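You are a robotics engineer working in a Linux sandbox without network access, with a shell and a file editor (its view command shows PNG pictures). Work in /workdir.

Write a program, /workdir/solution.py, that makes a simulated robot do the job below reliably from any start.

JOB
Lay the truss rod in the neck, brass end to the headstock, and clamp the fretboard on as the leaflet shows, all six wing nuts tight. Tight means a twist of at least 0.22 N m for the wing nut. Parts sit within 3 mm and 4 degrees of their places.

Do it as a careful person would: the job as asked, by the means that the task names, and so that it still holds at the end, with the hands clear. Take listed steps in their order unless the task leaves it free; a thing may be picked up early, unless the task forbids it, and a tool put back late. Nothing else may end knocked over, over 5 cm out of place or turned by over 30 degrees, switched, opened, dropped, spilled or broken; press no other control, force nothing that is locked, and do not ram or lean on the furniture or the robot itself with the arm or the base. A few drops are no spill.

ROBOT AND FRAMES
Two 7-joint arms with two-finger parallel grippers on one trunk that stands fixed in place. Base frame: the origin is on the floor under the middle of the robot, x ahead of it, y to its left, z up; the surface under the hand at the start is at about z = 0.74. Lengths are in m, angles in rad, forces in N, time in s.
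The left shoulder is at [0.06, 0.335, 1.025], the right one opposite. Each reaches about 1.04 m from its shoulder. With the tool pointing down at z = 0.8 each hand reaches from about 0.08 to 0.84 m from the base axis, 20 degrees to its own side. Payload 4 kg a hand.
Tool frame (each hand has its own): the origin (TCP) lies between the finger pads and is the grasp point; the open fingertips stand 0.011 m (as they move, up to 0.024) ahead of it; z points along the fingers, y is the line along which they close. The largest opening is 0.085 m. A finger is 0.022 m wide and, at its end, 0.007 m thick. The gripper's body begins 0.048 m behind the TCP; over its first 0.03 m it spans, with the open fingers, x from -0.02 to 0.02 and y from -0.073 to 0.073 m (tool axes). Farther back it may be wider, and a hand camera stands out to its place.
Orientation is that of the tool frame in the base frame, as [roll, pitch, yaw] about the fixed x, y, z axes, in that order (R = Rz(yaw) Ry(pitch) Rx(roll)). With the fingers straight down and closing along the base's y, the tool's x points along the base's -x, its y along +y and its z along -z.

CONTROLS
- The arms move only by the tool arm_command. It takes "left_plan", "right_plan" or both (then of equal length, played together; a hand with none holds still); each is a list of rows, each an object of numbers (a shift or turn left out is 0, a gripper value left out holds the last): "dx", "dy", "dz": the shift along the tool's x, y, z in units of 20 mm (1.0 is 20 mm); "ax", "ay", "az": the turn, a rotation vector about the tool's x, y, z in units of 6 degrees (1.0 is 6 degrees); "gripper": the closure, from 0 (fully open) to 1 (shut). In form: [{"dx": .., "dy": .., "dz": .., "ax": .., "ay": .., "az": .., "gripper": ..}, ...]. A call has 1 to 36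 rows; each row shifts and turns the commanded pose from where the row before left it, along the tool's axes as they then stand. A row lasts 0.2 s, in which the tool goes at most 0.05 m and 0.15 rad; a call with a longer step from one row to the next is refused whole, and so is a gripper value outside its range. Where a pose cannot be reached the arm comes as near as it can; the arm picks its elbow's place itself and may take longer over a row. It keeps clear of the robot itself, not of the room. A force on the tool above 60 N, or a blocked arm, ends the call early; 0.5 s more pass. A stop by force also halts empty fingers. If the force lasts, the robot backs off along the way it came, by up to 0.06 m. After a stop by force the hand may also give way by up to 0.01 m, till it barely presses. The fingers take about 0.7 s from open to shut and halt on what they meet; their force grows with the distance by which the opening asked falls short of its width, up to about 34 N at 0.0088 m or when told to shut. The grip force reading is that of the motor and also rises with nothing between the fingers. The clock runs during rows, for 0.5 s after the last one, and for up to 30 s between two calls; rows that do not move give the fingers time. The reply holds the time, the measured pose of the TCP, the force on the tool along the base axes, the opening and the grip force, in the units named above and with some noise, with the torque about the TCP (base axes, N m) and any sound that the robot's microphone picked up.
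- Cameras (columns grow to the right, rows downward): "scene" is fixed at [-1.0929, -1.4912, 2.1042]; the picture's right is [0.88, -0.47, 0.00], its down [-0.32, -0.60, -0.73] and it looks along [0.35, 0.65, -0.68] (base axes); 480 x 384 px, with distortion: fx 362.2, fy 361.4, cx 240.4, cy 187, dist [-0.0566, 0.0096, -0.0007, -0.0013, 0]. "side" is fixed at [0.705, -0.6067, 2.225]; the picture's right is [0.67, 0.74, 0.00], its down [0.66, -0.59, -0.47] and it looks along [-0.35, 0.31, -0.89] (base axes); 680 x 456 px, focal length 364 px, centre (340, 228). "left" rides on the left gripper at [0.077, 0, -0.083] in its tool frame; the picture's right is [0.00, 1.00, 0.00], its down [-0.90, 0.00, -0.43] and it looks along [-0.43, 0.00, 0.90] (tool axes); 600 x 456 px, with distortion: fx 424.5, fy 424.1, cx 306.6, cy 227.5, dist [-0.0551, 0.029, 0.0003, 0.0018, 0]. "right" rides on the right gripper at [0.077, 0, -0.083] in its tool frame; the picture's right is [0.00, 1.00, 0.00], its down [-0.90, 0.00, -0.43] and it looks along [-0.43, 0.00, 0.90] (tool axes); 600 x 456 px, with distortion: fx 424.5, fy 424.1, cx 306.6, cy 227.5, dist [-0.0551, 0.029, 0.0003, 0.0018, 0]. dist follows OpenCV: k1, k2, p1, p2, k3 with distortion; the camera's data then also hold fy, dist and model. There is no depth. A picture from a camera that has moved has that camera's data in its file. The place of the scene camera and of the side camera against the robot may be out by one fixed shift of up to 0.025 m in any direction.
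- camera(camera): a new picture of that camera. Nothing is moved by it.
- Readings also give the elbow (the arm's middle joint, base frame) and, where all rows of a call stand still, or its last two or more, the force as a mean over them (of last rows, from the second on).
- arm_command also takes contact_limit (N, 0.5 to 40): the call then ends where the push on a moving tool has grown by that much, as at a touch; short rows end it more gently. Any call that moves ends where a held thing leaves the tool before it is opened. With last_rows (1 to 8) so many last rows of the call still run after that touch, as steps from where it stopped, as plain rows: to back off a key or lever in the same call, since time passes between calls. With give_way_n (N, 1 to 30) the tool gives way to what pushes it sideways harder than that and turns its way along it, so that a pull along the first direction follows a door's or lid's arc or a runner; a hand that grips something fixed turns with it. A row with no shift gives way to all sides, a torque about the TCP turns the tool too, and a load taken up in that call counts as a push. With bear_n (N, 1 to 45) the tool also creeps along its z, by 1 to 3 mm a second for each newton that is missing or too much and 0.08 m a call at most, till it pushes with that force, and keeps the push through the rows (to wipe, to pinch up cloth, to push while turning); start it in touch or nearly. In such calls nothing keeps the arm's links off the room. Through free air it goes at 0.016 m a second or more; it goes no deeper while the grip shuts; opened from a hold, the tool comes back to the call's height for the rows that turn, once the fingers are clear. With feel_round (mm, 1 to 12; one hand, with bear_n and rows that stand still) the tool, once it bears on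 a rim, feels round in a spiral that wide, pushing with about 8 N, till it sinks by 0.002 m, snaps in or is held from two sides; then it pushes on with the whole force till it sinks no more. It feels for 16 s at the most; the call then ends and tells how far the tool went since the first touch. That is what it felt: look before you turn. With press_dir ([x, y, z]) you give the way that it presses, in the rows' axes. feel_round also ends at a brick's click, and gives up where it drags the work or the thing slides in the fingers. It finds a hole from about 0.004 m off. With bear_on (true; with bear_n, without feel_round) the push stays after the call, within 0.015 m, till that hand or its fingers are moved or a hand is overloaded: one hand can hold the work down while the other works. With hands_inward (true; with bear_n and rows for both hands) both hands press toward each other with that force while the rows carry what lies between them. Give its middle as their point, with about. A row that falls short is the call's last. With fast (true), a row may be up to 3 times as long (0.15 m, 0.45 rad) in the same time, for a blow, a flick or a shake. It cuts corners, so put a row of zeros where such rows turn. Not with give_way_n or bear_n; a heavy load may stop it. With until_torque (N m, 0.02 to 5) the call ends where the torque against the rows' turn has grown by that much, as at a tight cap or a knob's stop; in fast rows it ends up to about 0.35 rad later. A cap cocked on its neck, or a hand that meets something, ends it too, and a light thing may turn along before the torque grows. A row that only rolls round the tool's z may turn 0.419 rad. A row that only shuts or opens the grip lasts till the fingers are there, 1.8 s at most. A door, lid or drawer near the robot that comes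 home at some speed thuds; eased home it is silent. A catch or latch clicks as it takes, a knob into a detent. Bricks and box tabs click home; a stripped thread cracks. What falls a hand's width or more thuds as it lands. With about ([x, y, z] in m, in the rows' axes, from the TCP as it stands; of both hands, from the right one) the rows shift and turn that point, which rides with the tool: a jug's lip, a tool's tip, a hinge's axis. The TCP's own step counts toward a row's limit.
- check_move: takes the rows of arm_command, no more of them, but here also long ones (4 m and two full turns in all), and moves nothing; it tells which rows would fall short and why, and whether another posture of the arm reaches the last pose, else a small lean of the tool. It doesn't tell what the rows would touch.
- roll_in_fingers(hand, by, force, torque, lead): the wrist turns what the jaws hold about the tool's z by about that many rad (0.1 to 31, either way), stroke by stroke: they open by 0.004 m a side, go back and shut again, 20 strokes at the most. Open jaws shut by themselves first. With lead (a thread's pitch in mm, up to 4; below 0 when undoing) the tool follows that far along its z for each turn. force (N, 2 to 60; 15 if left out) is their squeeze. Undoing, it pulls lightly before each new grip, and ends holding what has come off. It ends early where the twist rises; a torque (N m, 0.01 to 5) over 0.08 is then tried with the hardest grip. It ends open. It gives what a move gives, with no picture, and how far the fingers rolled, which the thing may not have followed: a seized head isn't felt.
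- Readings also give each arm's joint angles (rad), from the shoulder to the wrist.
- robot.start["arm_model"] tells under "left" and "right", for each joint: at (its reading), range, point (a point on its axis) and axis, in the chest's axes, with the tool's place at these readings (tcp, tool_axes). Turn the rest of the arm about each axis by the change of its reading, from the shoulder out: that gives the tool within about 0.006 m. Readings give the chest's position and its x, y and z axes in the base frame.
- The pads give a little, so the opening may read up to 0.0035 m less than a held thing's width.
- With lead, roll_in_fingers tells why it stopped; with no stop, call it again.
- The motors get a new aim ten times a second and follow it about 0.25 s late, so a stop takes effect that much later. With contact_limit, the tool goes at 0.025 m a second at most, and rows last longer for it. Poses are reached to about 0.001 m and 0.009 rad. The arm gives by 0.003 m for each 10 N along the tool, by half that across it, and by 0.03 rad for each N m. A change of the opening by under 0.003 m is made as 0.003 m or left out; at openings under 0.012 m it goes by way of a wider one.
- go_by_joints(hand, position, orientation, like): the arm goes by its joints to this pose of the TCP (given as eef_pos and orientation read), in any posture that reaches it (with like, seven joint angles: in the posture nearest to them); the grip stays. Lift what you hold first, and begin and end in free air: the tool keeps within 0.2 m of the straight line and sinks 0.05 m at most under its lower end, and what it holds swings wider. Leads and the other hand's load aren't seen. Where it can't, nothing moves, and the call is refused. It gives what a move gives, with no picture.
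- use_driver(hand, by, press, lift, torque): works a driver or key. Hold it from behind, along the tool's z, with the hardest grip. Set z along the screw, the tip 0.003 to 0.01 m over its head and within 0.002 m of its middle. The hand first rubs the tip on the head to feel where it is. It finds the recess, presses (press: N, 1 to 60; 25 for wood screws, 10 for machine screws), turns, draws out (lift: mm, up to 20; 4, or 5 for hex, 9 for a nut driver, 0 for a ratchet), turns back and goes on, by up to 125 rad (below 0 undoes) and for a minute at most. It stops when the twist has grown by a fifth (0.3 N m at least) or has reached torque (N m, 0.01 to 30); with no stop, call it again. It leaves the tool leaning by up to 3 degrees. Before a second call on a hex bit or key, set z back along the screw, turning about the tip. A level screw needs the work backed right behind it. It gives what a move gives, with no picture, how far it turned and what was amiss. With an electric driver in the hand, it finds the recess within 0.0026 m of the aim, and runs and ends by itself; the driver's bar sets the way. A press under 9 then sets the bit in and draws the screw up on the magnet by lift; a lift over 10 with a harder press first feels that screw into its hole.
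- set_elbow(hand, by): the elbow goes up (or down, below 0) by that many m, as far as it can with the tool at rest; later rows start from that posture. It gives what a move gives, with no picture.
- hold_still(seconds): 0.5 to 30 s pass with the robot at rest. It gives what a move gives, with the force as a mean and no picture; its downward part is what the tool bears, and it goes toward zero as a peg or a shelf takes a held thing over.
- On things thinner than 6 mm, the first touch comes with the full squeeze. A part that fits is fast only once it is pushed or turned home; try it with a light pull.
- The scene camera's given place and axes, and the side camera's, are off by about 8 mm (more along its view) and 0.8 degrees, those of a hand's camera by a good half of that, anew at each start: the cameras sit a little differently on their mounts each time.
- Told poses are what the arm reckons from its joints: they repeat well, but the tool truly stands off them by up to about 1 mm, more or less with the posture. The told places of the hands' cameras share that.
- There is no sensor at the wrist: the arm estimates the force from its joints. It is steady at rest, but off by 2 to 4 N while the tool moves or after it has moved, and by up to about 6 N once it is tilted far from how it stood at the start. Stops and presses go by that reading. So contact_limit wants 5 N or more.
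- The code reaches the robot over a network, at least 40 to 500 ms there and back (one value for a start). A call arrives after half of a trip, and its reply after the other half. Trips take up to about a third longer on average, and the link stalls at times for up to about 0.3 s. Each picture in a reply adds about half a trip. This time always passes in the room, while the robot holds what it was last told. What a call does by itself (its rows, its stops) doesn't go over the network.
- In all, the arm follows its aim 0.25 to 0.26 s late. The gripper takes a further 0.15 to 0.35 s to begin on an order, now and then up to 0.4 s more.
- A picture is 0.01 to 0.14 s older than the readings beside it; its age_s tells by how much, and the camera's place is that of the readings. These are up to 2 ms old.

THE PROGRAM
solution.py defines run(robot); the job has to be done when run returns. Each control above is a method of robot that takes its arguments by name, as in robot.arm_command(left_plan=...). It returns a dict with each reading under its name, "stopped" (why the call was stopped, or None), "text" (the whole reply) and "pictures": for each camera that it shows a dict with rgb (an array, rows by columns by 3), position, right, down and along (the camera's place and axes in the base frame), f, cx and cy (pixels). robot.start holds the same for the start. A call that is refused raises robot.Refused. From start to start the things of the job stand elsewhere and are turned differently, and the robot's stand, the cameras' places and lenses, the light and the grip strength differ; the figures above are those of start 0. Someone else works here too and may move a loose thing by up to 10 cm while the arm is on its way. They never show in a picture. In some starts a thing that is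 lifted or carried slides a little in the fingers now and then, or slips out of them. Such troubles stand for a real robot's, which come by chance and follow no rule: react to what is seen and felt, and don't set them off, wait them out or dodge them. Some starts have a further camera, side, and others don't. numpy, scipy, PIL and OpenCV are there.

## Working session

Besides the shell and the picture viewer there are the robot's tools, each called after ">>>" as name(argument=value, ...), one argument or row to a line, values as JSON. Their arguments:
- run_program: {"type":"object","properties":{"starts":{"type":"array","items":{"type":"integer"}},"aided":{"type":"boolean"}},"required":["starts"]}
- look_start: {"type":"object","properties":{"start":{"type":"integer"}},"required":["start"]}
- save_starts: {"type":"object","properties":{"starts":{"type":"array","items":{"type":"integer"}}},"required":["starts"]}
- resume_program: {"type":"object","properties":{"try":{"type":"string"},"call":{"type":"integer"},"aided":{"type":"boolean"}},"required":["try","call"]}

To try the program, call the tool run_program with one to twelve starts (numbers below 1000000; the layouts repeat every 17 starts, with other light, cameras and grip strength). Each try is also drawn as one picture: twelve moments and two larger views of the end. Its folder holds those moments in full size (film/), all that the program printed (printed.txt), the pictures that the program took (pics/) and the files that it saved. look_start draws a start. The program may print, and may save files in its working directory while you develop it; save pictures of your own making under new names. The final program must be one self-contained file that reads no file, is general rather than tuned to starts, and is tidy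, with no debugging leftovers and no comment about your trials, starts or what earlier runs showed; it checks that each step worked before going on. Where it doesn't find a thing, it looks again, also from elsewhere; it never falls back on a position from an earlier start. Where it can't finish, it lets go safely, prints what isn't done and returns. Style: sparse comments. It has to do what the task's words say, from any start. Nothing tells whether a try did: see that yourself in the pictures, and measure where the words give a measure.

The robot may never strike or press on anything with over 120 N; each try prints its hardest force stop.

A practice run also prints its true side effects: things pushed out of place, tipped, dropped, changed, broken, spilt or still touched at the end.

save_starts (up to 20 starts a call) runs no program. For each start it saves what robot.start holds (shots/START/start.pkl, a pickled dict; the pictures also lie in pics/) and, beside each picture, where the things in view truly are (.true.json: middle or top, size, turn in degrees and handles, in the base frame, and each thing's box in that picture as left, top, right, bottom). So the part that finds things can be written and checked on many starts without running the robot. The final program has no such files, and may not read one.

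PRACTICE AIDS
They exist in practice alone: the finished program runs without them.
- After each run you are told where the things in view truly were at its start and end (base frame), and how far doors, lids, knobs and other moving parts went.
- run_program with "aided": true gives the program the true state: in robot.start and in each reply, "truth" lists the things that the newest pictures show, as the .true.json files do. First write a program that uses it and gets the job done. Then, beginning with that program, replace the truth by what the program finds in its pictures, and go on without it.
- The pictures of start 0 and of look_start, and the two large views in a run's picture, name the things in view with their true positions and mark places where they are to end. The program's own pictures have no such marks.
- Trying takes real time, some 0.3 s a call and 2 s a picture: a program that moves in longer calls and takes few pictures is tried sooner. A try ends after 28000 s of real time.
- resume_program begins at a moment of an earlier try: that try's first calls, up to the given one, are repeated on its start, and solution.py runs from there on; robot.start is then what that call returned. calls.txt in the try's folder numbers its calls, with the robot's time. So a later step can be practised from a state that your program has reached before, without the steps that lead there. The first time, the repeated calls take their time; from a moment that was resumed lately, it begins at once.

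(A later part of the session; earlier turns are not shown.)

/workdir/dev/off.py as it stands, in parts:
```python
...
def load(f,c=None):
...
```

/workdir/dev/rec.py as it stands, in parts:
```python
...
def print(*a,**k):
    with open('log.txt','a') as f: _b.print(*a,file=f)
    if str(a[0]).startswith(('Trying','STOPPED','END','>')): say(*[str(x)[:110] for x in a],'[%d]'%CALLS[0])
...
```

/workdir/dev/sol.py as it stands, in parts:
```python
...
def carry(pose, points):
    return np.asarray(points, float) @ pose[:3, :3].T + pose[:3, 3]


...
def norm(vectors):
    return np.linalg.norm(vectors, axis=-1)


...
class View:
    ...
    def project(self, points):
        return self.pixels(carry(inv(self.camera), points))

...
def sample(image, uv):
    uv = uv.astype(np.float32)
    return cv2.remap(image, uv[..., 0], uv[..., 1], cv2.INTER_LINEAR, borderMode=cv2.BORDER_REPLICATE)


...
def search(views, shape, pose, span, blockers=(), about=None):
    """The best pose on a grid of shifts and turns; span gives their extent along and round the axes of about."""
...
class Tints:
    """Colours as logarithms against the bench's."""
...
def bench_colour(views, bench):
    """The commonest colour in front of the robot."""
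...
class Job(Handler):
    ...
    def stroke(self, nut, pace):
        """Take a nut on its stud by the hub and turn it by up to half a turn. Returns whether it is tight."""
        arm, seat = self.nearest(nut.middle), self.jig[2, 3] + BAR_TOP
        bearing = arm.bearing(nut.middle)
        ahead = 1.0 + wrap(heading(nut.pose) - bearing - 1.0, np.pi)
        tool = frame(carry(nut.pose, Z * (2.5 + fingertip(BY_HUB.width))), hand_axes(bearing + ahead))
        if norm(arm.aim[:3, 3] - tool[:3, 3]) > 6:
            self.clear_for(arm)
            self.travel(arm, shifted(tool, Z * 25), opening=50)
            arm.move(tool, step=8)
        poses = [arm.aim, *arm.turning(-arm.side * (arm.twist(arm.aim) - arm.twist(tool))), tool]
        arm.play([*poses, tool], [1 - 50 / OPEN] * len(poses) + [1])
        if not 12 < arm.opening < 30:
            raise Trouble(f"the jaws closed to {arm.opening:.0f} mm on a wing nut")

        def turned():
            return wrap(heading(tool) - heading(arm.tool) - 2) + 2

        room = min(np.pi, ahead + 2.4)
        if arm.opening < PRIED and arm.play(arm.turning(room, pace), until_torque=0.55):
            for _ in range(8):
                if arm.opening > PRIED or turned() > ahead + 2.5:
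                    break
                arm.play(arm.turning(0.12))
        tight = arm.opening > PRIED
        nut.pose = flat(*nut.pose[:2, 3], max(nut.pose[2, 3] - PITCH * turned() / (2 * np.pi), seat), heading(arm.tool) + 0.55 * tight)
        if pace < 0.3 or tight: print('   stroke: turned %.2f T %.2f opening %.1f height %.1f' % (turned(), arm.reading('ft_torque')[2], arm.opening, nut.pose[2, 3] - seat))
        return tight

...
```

View /workdir/view/a.png

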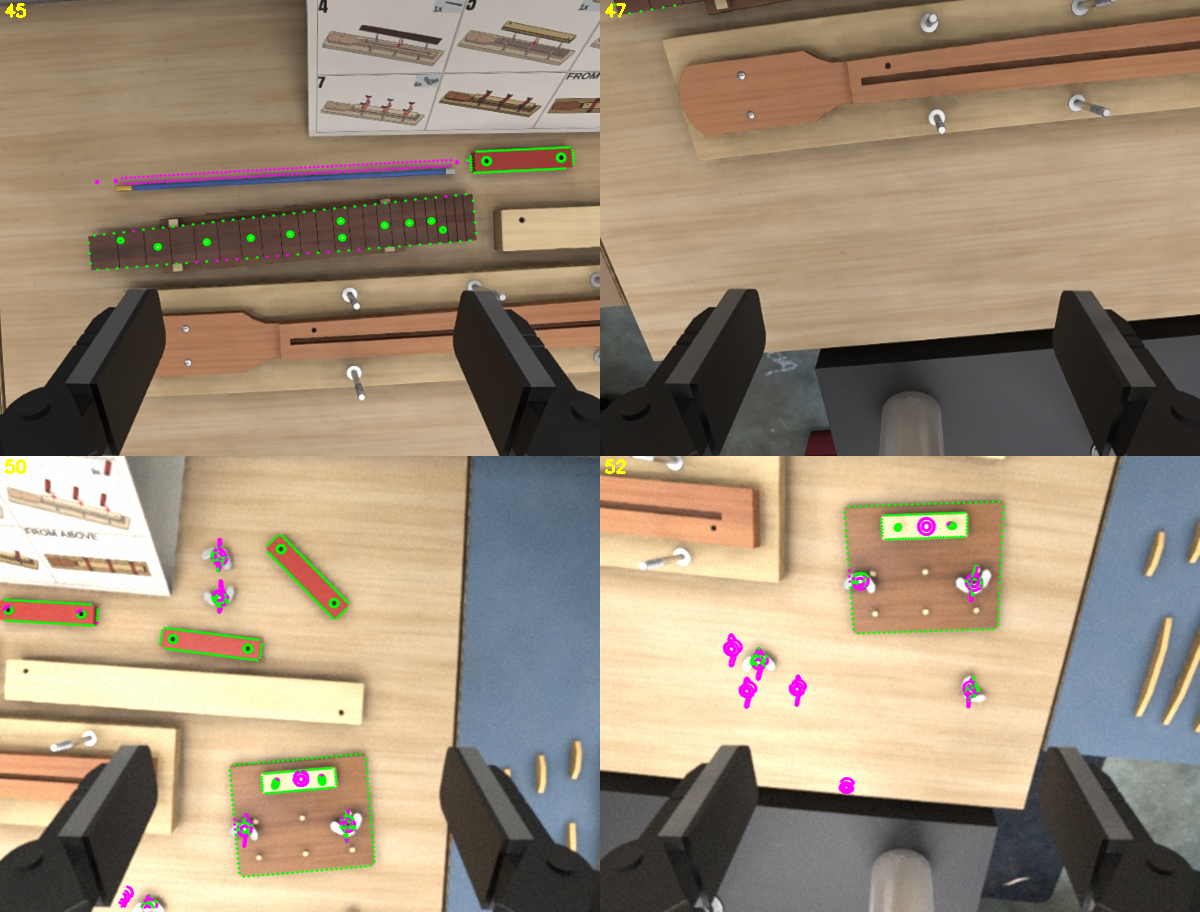

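```bash
cd /workdir && cat > dev/t34.py <<'E'
from off import *
c,vs,d=load('runs/037_start20/v0052.pkl'); v=vs[0]; print(v.arm.bench_colour)
for u,w in ((132,193),(148,235),(197,233),(60,260),(300,260),(380,60),(326,70),(246,330)):
    p=cv2.GaussianBlur(v.rgb,(0,0),1.2)[w,u]; t=Tints(p/v.arm.bench_colour); print((u,w),p,'red %.2f yellow %.2f light %.2f'%(t.red,t.yellow,t.light))
c,vs,d=load('runs/037_start20/v0050.pkl'); v=vs[0]
for u,w in ((60,225),(180,240),(300,250),(300,290),(400,250),(100,265),(210,100),(225,105)):
    p=cv2.GaussianBlur(v.rgb,(0,0),1.2)[w,u]; t=Tints(p/v.arm.bench_colour); print((u,w),p,'red %.2f yellow %.2f light %.2f'%(t.red,t.yellow,t.light))
import re
for run in sorted(glob.glob('runs/037*')):
    m=re.search(r'\[(\d+)\] take pin',open(run+'/log.txt').read()); c,vs,d=load(f'{run}/v{int(m[1]):04d}.pkl'); v=vs[0]
    pin=min([p for k,p,f in d['things'] if k=='pin'],key=lambda p:norm(v.project(p[:3,3])-(300,228)))
    uv=v.project(carry(pin,np.outer(np.linspace(-18,-1,12),Z)+0)); t=Tints(sample(v.image,uv[None])[0])
    T=Tints(cv2.GaussianBlur(v.image,(0,0),.8)); 
    print(run[-7:],v.arm.bench_colour.round(),'pin red',np.percentile(t.red,[10,90]),'yellow',np.percentile(t.yellow,[10,50,90]),'light',np.percentile(t.light,[10,90]),'| px yellow>.3: %d'%((T.yellow>.3)&(T.light>-1.6)).sum())
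E
python3 dev/t34.py; grep -h 'width 38 open' -A2 runs/037*/log.txt | grep -c 'width 38 open'; sed -n '/step 20/,$p' runs/037_start23/log.txt | cut -c1-100 | grep -v '##' | tr '\n' ';' | sed 's/  */ /g;s/stroke: turned//g' | cut -c1-1500
```

```text
[229.69 198.77 157.9 ]
(132, 193) [255 247 207] red -0.11 yellow -0.05 light 0.23
(148, 235) [254 250 206] red -0.13 yellow -0.04 light 0.24
(197, 233) [254 252 210] red -0.13 yellow -0.05 light 0.25
(60, 260) [254 230 185] red -0.04 yellow -0.01 light 0.16
(300, 260) [253 226 185] red -0.03 yellow -0.03 light 0.14
(380, 60) [175 125  88] red 0.19 yellow 0.12 light -0.44
(326, 70) [255 254 210] red -0.14 yellow -0.04 light 0.26
(246, 330) [253 252 208] red -0.14 yellow -0.04 light 0.25
(60, 225) [253 254 219] red -0.15 yellow -0.08 light 0.26
(180, 240) [254 254 214] red -0.14 yellow -0.06 light 0.26
(300, 250) [254 254 202] red -0.14 yellow -0.00 light 0.26
(300, 290) [242 208 165] red 0.01 yellow 0.00 light 0.06
(400, 250) [237 203 159] red 0.01 yellow 0.01 light 0.04
(100, 265) [108  89  63] red 0.05 yellow 0.11 light -0.77
(210, 100) [208 199 186] red -0.10 yellow -0.16 light 0.02
(225, 105) [200 199 198] red -0.14 yellow -0.22 light 0.02
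start18 [155. 136. 103.] pin red [0.19 0.24] yellow [0.78 0.9  0.98] light [-0.63 -0.5 ] | px yellow>.3: 774
start19 [169. 141. 107.] pin red [0.21 0.22] yellow [0.92 0.97 1.02] light [-0.52 -0.41] | px yellow>.3: 3183
start20 [230. 199. 158.] pin red [0.17 0.21] yellow [0.72 0.79 0.82] light [-0.27 -0.17] | px yellow>.3: 547
start21 [174. 150. 119.] pin red [0.2  0.22] yellow [0.84 0.89 0.93] light [-0.58 -0.46] | px yellow>.3: 720
start22 [164. 146. 119.] pin red [0.17 0.23] yellow [0.78 0.86 0.94] light [-0.47 -0.31] | px yellow>.3: 696
start23 [195. 177. 149.] pin red [0.15 0.19] yellow [0.73 0.87 0.91] light [-0.39 -0.29] | px yellow>.3: 805
start24 [154. 136. 107.] pin red [0.2  0.25] yellow [0.82 0.89 0.94] light [-0.56 -0.44] | px yellow>.3: 698
start25 [176. 157. 131.] pin red [0.15 0.21] yellow [0.69 0.85 0.87] light [-0.38 -0.24] | px yellow>.3: 776
start26 [202. 174. 142.] pin red [0.21 0.24] yellow [0.86 0.91 0.94] light [-0.78 -0.67] | px yellow>.3: 1135
start27 [185. 163. 128.] pin red [0.17 0.19] yellow [0.66 0.73 0.76] light [-0.49 -0.42] | px yellow>.3: 643
start28 [181. 159. 128.] pin red [0.04 0.22] yellow [0.46 0.88 0.91] light [-0.48  0.  ] | px yellow>.3: 839
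start29 [161. 134. 104.] pin red [0.19 0.24] yellow [0.82 0.85 0.91] light [-0.45 -0.37] | px yellow>.3: 685
8
  0.44 T 1.44 opening 18.9 height 0.2;  0.64 T 1.34 opening 19.6 height 0.0;  0.54 T 1.48 opening 20.7 height 0.2;  0.89 T 1.31 opening 19.2 height 0.0;  0.43 T 1.47 opening 18.9 height 0.2;  0.83 T 1.71 opening 20.0 height 0.0;  0.56 T 1.48 opening 18.9 height 0.1;  0.54 T 1.35 opening 18.9 height 0.0;  0.56 T 1.54 opening 21.1 height 0.1;  0.64 T 1.64 opening 21.5 height 0.0;END t=1875 calls 711;
```

```bash
cd /workdir && ls && wc -l src/*.py dev/*.py && cat src/a_geometry.py src/b_views.py
```

```text
data
dev
pics
runs
shots
solution.py
src
start0
view
   169 src/a_geometry.py
   257 src/b_views.py
   151 src/c_parts.py
   242 src/d_find.py
   212 src/e_arm.py
   208 src/f_cell.py
   150 src/g_handle.py
   269 src/h_job.py
    12 dev/build.py
     7 dev/ed.py
     1 dev/full.py
    49 dev/geo.py
    17 dev/go.py
    21 dev/kin.py
    44 dev/lib0.py
     7 dev/m1.py
    15 dev/m10.py
    28 dev/m2.py
     9 dev/m3.py
     9 dev/m4.py
    16 dev/m5.py
     5 dev/m6.py
    26 dev/m7.py
     2 dev/m8.py
    16 dev/m9.py
    13 dev/mont.py
    49 dev/off.py
    79 dev/rec.py
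  1658 dev/sol.py
    20 dev/t1.py
     8 dev/t10.py
    23 dev/t11.py
    19 dev/t12.py
    13 dev/t13.py
     9 dev/t14.py
    21 dev/t15.py
    24 dev/t16.py
    15 dev/t17.py
    14 dev/t18.py
     5 dev/t19.py
    10 dev/t2.py
    17 dev/t20.py
     5 dev/t21.py
    15 dev/t22.py
    19 dev/t23.py
    14 dev/t24.py
     7 dev/t25.py
    10 dev/t26.py
    20 dev/t27.py
    15 dev/t28.py
    12 dev/t29.py
    35 dev/t3.py
    32 dev/t30.py
    12 dev/t31.py
    23 dev/t32.py
    13 dev/t33.py
    14 dev/t34.py
    19 dev/t4.py
    31 dev/t5.py
    20 dev/t6.py
    47 dev/t7.py
    10 dev/t8.py
     9 dev/t9.py
    10 dev/truths.py
    17 dev/vs.py
    16 dev/x1.py
    21 dev/x2.py
    11 dev/zoom.py
  4396 total
"""Lay a truss rod in a guitar neck and clamp the fretboard on. Lengths are in mm, angles in rad."""
import functools
import itertools
from collections import namedtuple

import cv2
import numpy as np
from scipy import ndimage
from scipy.spatial.transform import Rotation

X, Y, Z = np.eye(3)
DEG = np.pi / 180
DOWN = np.diag([-1.0, 1.0, -1.0])


class Trouble(Exception):
    """A step did not work."""


# ---------------------------------------------------------------- geometry

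def rot(vector):
    return Rotation.from_rotvec(np.asarray(vector, float)).as_matrix()


def rotvec(matrix):
    return Rotation.from_matrix(matrix[:3, :3]).as_rotvec()


def frame(position=(0, 0, 0), axes=np.eye(3)):
    pose = np.eye(4)
    pose[:3, :3], pose[:3, 3] = axes, position
    return pose


def flat(x, y, z, yaw):
    return frame((x, y, z), rot(Z * yaw))


def inv(pose):
    return frame(-pose[:3, :3].T @ pose[:3, 3], pose[:3, :3].T)


def carry(pose, points):
    return np.asarray(points, float) @ pose[:3, :3].T + pose[:3, 3]


def shifted(pose, shift):
    return frame(shift) @ pose


def nudged(pose, change):
    """The pose shifted and turned about its own origin, along the axes that it is given in."""
    return frame(pose[:3, 3] + change[:3], rot(change[3:]) @ pose[:3, :3])


def difference(pose, other):
    """The change by which other has to be nudged to become pose."""
    return np.r_[pose[:3, 3] - other[:3, 3], rotvec(pose[:3, :3] @ other[:3, :3].T)]


def heading(pose):
    return np.arctan2(pose[1, 0], pose[0, 0])


def wrap(angle, period=2 * np.pi):
    return (angle + period / 2) % period - period / 2


def norm(vectors):
    return np.linalg.norm(vectors, axis=-1)


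def unit(vectors):
    vectors = np.asarray(vectors, float)
    return vectors / np.maximum(norm(vectors), 1e-9)[..., None]


def angle_between(a, b):
    return np.arccos(np.clip(unit(a) @ unit(b), -1, 1))


def swing(a, b):
    """The least rotation that takes direction a to direction b."""
    return rot(unit(np.cross(a, b)) * angle_between(a, b))


class Box:
    def __init__(self, low, high, pose=np.eye(4)):
        low, high = np.minimum(low, high), np.maximum(low, high)
        self.half = (high - low) / 2
        self.pose = pose @ frame((low + high) / 2)

    def placed(self, pose):
        return Box(-self.half, self.half, pose @ self.pose)

    def distance(self, points):
        gap = np.abs(carry(inv(self.pose), points)) - self.half
        return norm(np.maximum(gap, 0)) + np.minimum(gap.max(-1), 0)

    def grown(self, margin):
        return Box(-self.half - margin, self.half + margin, self.pose)

    def corners(self):
        return carry(self.pose, self.half * list(itertools.product((-1, 1), repeat=3)))

    def surface(self, step):
        ticks = [np.linspace(-h, h, int(2 * h / step) + 2) for h in self.half]
        grid = np.stack(np.meshgrid(*ticks), -1).reshape(-1, 3)
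        return carry(self.pose, grid[(np.abs(grid) >= self.half - 1e-6).any(1)])

    def hides(self, eye, points, margin=0.0):
        to_box = inv(self.pose)
        start = carry(to_box, eye)
        way = carry(to_box, points) - start
        way[np.abs(way) < 1e-9] = 1e-9
        a, b = (-self.half - margin - start) / way, (self.half + margin - start) / way
        enter, leave = np.minimum(a, b).max(1), np.maximum(a, b).min(1)
        return (enter < leave) & (enter < 1) & (leave > 0)


class Obstacles:
    def __init__(self, boxes):
        self.boxes = boxes
        self.poses = np.array([inv(box.pose)[:3] for box in boxes])
        self.halves = np.array([box.half for box in boxes])

    def distances(self, points, chosen=slice(None)):
        local = self.poses[chosen, :, :3] @ points.T + self.poses[chosen, :, 3:]
        gap = np.abs(local) - self.halves[chosen, :, None]
        return np.linalg.norm(np.maximum(gap, 0), axis=1) + np.minimum(gap.max(1), 0)

    def gap(self, clouds, pose, far=25.0):
        """The least distance to point clouds that ride on pose, up to far."""
        for cloud in clouds:
            points = carry(pose, cloud)
            middle = points.mean(0, keepdims=True)
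            near = self.distances(middle)[:, 0] < norm(points - middle).max() + far
            far = min(far, self.distances(points, near).min(initial=far))
        return far


def fingertip(opening):
    """How far the fingertips stand ahead of the TCP."""
    return 24 - 0.93 * (57.15 - np.sqrt(57.15 ** 2 - (opening / 2 - 5) ** 2))


def finger_boxes(opening):
    tip, side = fingertip(opening), opening / 2
    boxes = []
    for s in (-1, 1):
        boxes += [Box((-11, s * side, tip - 38), (11, s * (side + 7), tip)),
                  Box((-8, s * (side + 6), tip - 42), (8, s * (side + 14), tip - 12)),
                  Box((-14, s * side, tip - 56), (14, s * (side + 22), tip - 40)),
                  Box((-20, s * side, tip - 85), (20, s * (side + 36), tip - 54))]
    return boxes


HAND_BODY = [Box((-22, -48, -80), (22, 48, -48)), Box((30, -28, -125), (108, 28, -68)),
             Box((-42, -48, -220), (42, 48, -76)), Box((-50, -50, -360), (50, 50, -220))]


@functools.lru_cache(None)
def hand_clouds(opening):
    """Points on the hand, the fingertips first."""
    boxes = finger_boxes(opening)
    return [np.concatenate([box.surface(4) for box in boxes[0::4] + boxes[1::4]]),
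            np.concatenate([box.grown(1).surface(9) for box in boxes[2::4] + boxes[3::4]]),
            *(box.grown(2).surface(12) for box in HAND_BODY)]


# ---------------------------------------------------------------- pictures and edge fitting

MOUNT = frame((77, 0, -83), Rotation.from_euler("zy", (90, -25.5), degrees=True).as_matrix())

# Colour changes across an edge, in a picture that is balanced so that the bench is (1, 1, 1).
DARKER = np.array([-1, -1, -1]) / 3
LESS_RED = np.array([-1.0, 1, 0])
LESS_BLUE = np.array([1.0, 0, -1])
LESS_YELLOW = np.array([0, -1.0, 1])
ANY = np.zeros(3)


class View:
    """A hand camera's picture. Its place follows the arm's calibration."""

    def __init__(self, arm, picture):
        self.arm, self.opening, self.rgb = arm, arm.opening, picture["rgb"]
        axes = np.array([picture["right"], picture["down"], picture["along"]], float).T
        self.told = frame(np.array(picture["position"]) * 1000 - arm.offset, rot(rotvec(axes))) @ inv(MOUNT)
        self.focal = np.array([picture["f"], picture.get("fy", picture["f"])])
        self.centre = np.array([picture["cx"], picture["cy"]])
        self.lens = np.array(picture.get("dist", np.zeros(5)), float)
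        self.size = np.array(self.rgb.shape[1::-1])

    @property
    def tool(self):
        return self.arm.base @ self.told

    @property
    def camera(self):
        return self.tool @ self.arm.mount

    @property
    def image(self):
        return self.rgb.astype(np.float32) / self.arm.bench_colour

    def pixels(self, local):
        k1, k2, p1, p2, k3 = self.lens
        x, y = np.clip(local[..., :2] / np.maximum(local[..., 2:], 1), -2, 2).T
        r2 = x * x + y * y
        gain = 1 + r2 * (k1 + r2 * (k2 + r2 * k3))
        bent = np.array([x * gain + 2 * p1 * x * y + p2 * (r2 + 2 * x * x),
                         y * gain + 2 * p2 * x * y + p1 * (r2 + 2 * y * y)]).T
        return bent * self.focal + self.centre

    def project(self, points):
        return self.pixels(carry(inv(self.camera), points))

    def on_level(self, uv, z):
        """Where the ray through a pixel meets a level plane."""
        ray = np.r_[(uv - self.centre) / self.focal, 1]
        for _ in range(4):
            ray[:2] += (uv - self.pixels(ray * 100)) / self.focal
        ray = self.camera[:3, :3] @ ray
        return self.camera[:3, 3] + ray * (z - self.camera[2, 3]) / ray[2]

    def sees(self, points, blockers=(), border=4, fingers=True):
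        uv = self.project(points)
        free = ((uv > border) & (uv < self.size - 1 - border)).all(-1)
        if fingers:
            blockers = [*blockers, *(box.placed(self.tool) for box in finger_boxes(self.opening))]
        for box in blockers:
            free[free] = ~box.hides(self.camera[:3, 3], points[free], 1.2)
        return free

    def free_mask(self, blockers=()):
        """1 where the picture shows something other than the blockers and the hand's own fingers."""
        mask = np.zeros(self.rgb.shape[:2], np.float32)
        mask[2:-2, 2:-2] = 1
        for box in [*blockers, *(box.placed(self.tool) for box in finger_boxes(self.opening))]:
            local = carry(inv(self.camera), box.grown(2).surface(max(box.half) / 2))
            if (local[:, 2] > 15).any():
                cv2.fillConvexPoly(mask, cv2.convexHull(np.int32(self.pixels(local[local[:, 2] > 15]))), 0)
        return mask


def sample(image, uv):
    uv = uv.astype(np.float32)
    return cv2.remap(image, uv[..., 0], uv[..., 1], cv2.INTER_LINEAR, borderMode=cv2.BORDER_REPLICATE)


# Points on edges: the face's normal, the normal of the face beyond the edge, the colour change
# from the one to the other, and whether the edge counts only where it is an outline.
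Edges = namedtuple("Edges", "point along face beyond colour outline")


def edges_at(points, along, face, beyond, colour, outline):
    columns = [np.broadcast_to(np.asarray(c, float), points.shape) for c in (along, face, beyond, colour)]
    return Edges(points, *columns, np.full(len(points), outline))


def line(a, b, face, beyond, colour, step=6.0, outline=False):
    a, b = np.array(a, float), np.array(b, float)
    count = max(2, int(norm(b - a) / step))
    points = a + (b - a) * ((np.arange(count) + 0.5) / count)[:, None]
    return edges_at(points, unit(b - a), face, beyond, colour, outline)


def ring(centre, radius, colour, hole=False, count=16, face=Z, outline=False):
    angles = np.arange(count) * 2 * np.pi / count
    out = np.c_[np.cos(angles), np.sin(angles), 0 * angles]
    return edges_at(np.add(centre, out * radius), np.cross(Z, out), face, -out if hole else out, colour, outline)


def polygon(corners, z, colour, step=6.0, face=Z, outline=False):
    """The rim of a level face whose corners run anticlockwise."""
    ends = [np.array([x, y, z], float) for x, y in corners]
    return join(*(line(a + unit(b - a) * 2, b - unit(b - a) * 2, face, unit(np.cross(b - a, Z)), colour, step, outline)
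                  for a, b in zip(ends, ends[1:] + ends[:1])))


def rectangle(x0, x1, half):
    return [(x0, -half), (x1, -half), (x1, half), (x0, half)]


def flanks(eye, foot, length, radius, colour, step=2.0):
    """The two outlines of an upright cylinder as seen from eye."""
    way = (eye - foot) * (1, 1, 0)
    cosine = min(radius / max(norm(way), 1e-6), 0.99)
    outs = [unit(way) * cosine + s * np.cross(Z, unit(way)) * np.sqrt(1 - cosine ** 2) for s in (-1, 1)]
    return join(*(line(foot + out * radius, foot + out * radius + Z * length, unit(way), out, colour, step)
                  for out in outs))


def join(*parts):
    return Edges(*(np.concatenate(column) for column in zip(*parts)))


def pick(edges, keep):
    return Edges(*(column[keep] for column in edges))


class Trace:
    """How strongly a picture shows a shape's edges near where a pose puts them. Without a pose the shape is the hand's."""

    def __init__(self, view, shape, pose, reach, blockers=()):
        self.view = view
        placed = view.tool if pose is None else pose
        eye = carry(inv(placed), view.camera[:3, 3])
        edges = shape(eye) if callable(shape) else shape
        sight = unit(eye - edges.point)
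        front, behind = (sight * edges.face).sum(1), (sight * edges.beyond).sum(1)
        keep = np.where(edges.outline, front * behind < 0, front > 0.1)
        keep &= view.sees(carry(placed, edges.point), blockers, fingers=pose is not None)
        edges, front, behind = pick(edges, keep), front[keep], behind[keep]
        self.edges, self.points = edges, edges.point
        if not len(self.points):
            return
        self.uv = view.project(carry(placed, edges.point))
        along = unit(view.project(carry(placed, edges.point + edges.along * 0.1)) - self.uv)
        outward = np.where((front > 0)[:, None], edges.beyond, edges.face)
        out = view.project(carry(placed, edges.point + outward * 0.1)) - self.uv
        self.across = along[:, ::-1] * (1, -1)
        self.across *= np.sign((self.across * out).sum(1))[:, None]
        self.offsets = np.arange(-2 * int(reach + 3), 2 * int(reach + 3) + 1) / 2
        image = view.image
        spots = self.uv[:, None] + self.across[:, None] * self.offsets[:, None]
        profile = sum(sample(image, spots + along[:, None] * k) for k in (-1, 0, 1)) / 3
        slope = 2 * ndimage.gaussian_filter1d(profile, 1.6, axis=1, order=1)
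        signed = (slope * edges.colour[:, None]).sum(2)
        strength = np.where(edges.colour.any(1)[:, None], signed, norm(slope) / 1.7)
        self.strength = np.maximum(strength, 0)
        self.level = ndimage.gaussian_filter1d(profile.mean(2), 4, axis=1) + 0.25
        self.settle(reach)

    def settle(self, reach):
        """Take the clearest edge near each point."""
        s = self.strength
        peak = np.zeros(s.shape, bool)
        peak[:, 2:-2] = (s[:, 2:-2] >= s[:, 1:-3]) & (s[:, 2:-2] > s[:, 3:-1])
        worth = s * peak * np.exp(-0.7 * (self.offsets / reach) ** 2) * (np.abs(self.offsets) <= reach)
        rows, best = np.arange(len(s)), np.clip(worth.argmax(1), 1, s.shape[1] - 2)
        a, b, c = s[rows, best - 1], s[rows, best], s[rows, best + 1]
        self.found = self.offsets[best] + np.clip(0.25 * (c - a) / np.maximum(2 * b - a - c, 1e-9), -0.25, 0.25)
        self.weight = np.clip((b / self.level[rows, best] - 0.008) / 0.03, 0, 1) * (worth.max(1) > 0)

    def travel(self, pose):
        """How far across their edges the points move in the picture if the shape has this pose."""
        uv = self.view.project(carry(self.view.tool if pose is None else pose, self.points))
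        return ((uv - self.uv) * self.across).sum(1)

    def misses(self, pose):
        return self.travel(pose) - self.found

    def agreement(self, pose, within=1.2):
        return (np.abs(self.misses(pose)) < within) * np.minimum(2 * self.weight, 1)


def traces(views, shape, pose, reach, blockers=()):
    made = (Trace(view, shape, pose, reach, blockers) for view in views)
    return [trace for trace in made if len(trace.points)]


def solve(misses, weights, spread, scale, start=None, rounds=4):
    """Robust least squares for parameters that are expected within spread of zero."""
    spread = np.asarray(spread, float)
    x = np.zeros(len(spread)) if start is None else start / np.maximum(spread, 1e-12)
    for _ in range(rounds):
        r = misses(x * spread)
        slopes = np.array([(misses((x + 1e-3 * e) * spread) - r) / 1e-3 if s else 0 * r
                           for e, s in zip(np.eye(len(x)), spread)]).T
        step = np.zeros(len(x))
        for _ in range(4):
            w = 0.5 * weights / (1 + ((r + slopes @ step) / scale) ** 2)
            step = np.linalg.solve(slopes.T @ (w[:, None] * slopes) + np.eye(len(x)), -slopes.T @ (w * r) - x)
        x += step
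    return x * spread


def moved(pose, change, about):
    """The pose shifted along and turned round the axes of about."""
    return about @ frame(change[:3], rot(change[3:])) @ inv(about) @ pose


def search(views, shape, pose, span, blockers=(), about=None):
    """The best pose on a grid of shifts and turns; span gives their extent along and round the axes of about."""
    about = pose if about is None else about
    found = traces(views, shape, pose, 4, blockers)
    if not found:
        return pose
    pixel = min(norm(view.camera[:3, 3] - pose[:3, 3]) for view in views) / views[0].focal[0]
    points = carry(inv(about) @ pose, np.concatenate([trace.points for trace in found]))
    levers = np.r_[1, 1, 1, [norm(np.cross(axis, points)).max() + 1 for axis in (X, Y, Z)]]
    moves, extent = np.diag(1 / levers)[np.nonzero(span)], (span * levers)[np.nonzero(span)]
    step = max(1.5 * pixel, extent.max() / 10)
    grid = np.array(list(itertools.product(*(np.arange(-(e // step), e // step + 1) * step for e in extent))))
    score = np.zeros(len(grid))
    for trace in traces(views, shape, pose, min(norm(extent) / pixel + 2, 70), blockers):
        slopes = np.array([trace.travel(moved(pose, move, about)) for move in moves])
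        seen = np.minimum(trace.strength / trace.level / 0.06, 1)
        seen = ndimage.gaussian_filter1d(ndimage.maximum_filter1d(seen, 1 + 2 * int(step / pixel), axis=1), 1.5, axis=1)
        index = np.clip(np.round(2 * (grid @ slopes - trace.offsets[0])), 0, seen.shape[1] - 1).astype(int)
        score += seen[np.arange(len(seen)), index].sum(1)
    return moved(pose, grid[np.argmax(score * (1 - 0.02 * norm(grid) / extent.max()))] @ moves, about)


def refine(views, shape, pose, spread, blockers=(), reaches=(5, 3, 2), about=None):
    """Fit a pose to the edges; spread is along and round the axes of about. Returns it with the edges' agreement."""
    about = pose if about is None else about
    change, found = np.zeros(6), []
    for reach in reaches:
        found = traces(views, shape, moved(pose, change, about), reach, blockers)
        if not found:
            return pose, 0.0
        change = solve(lambda c: np.concatenate([t.misses(moved(pose, c, about)) for t in found]),
                       np.concatenate([t.weight for t in found]), spread, reach / 4, change, 2)
    pose = moved(pose, change, about)
    return pose, agreement(found, pose)


def agreement(found, pose):
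    """The share of the edges in view that agree, of those that run along the part or of the others if that is less."""
    agree = np.concatenate([t.agreement(pose) for t in found])
    along = np.concatenate([np.abs(t.edges.along[:, 0]) > 0.8 for t in found])
    return min(agree.sum() / max(len(agree), 20), *((agree[kind].sum() + 2) / (kind.sum() + 2) for kind in (along, ~along)))
```

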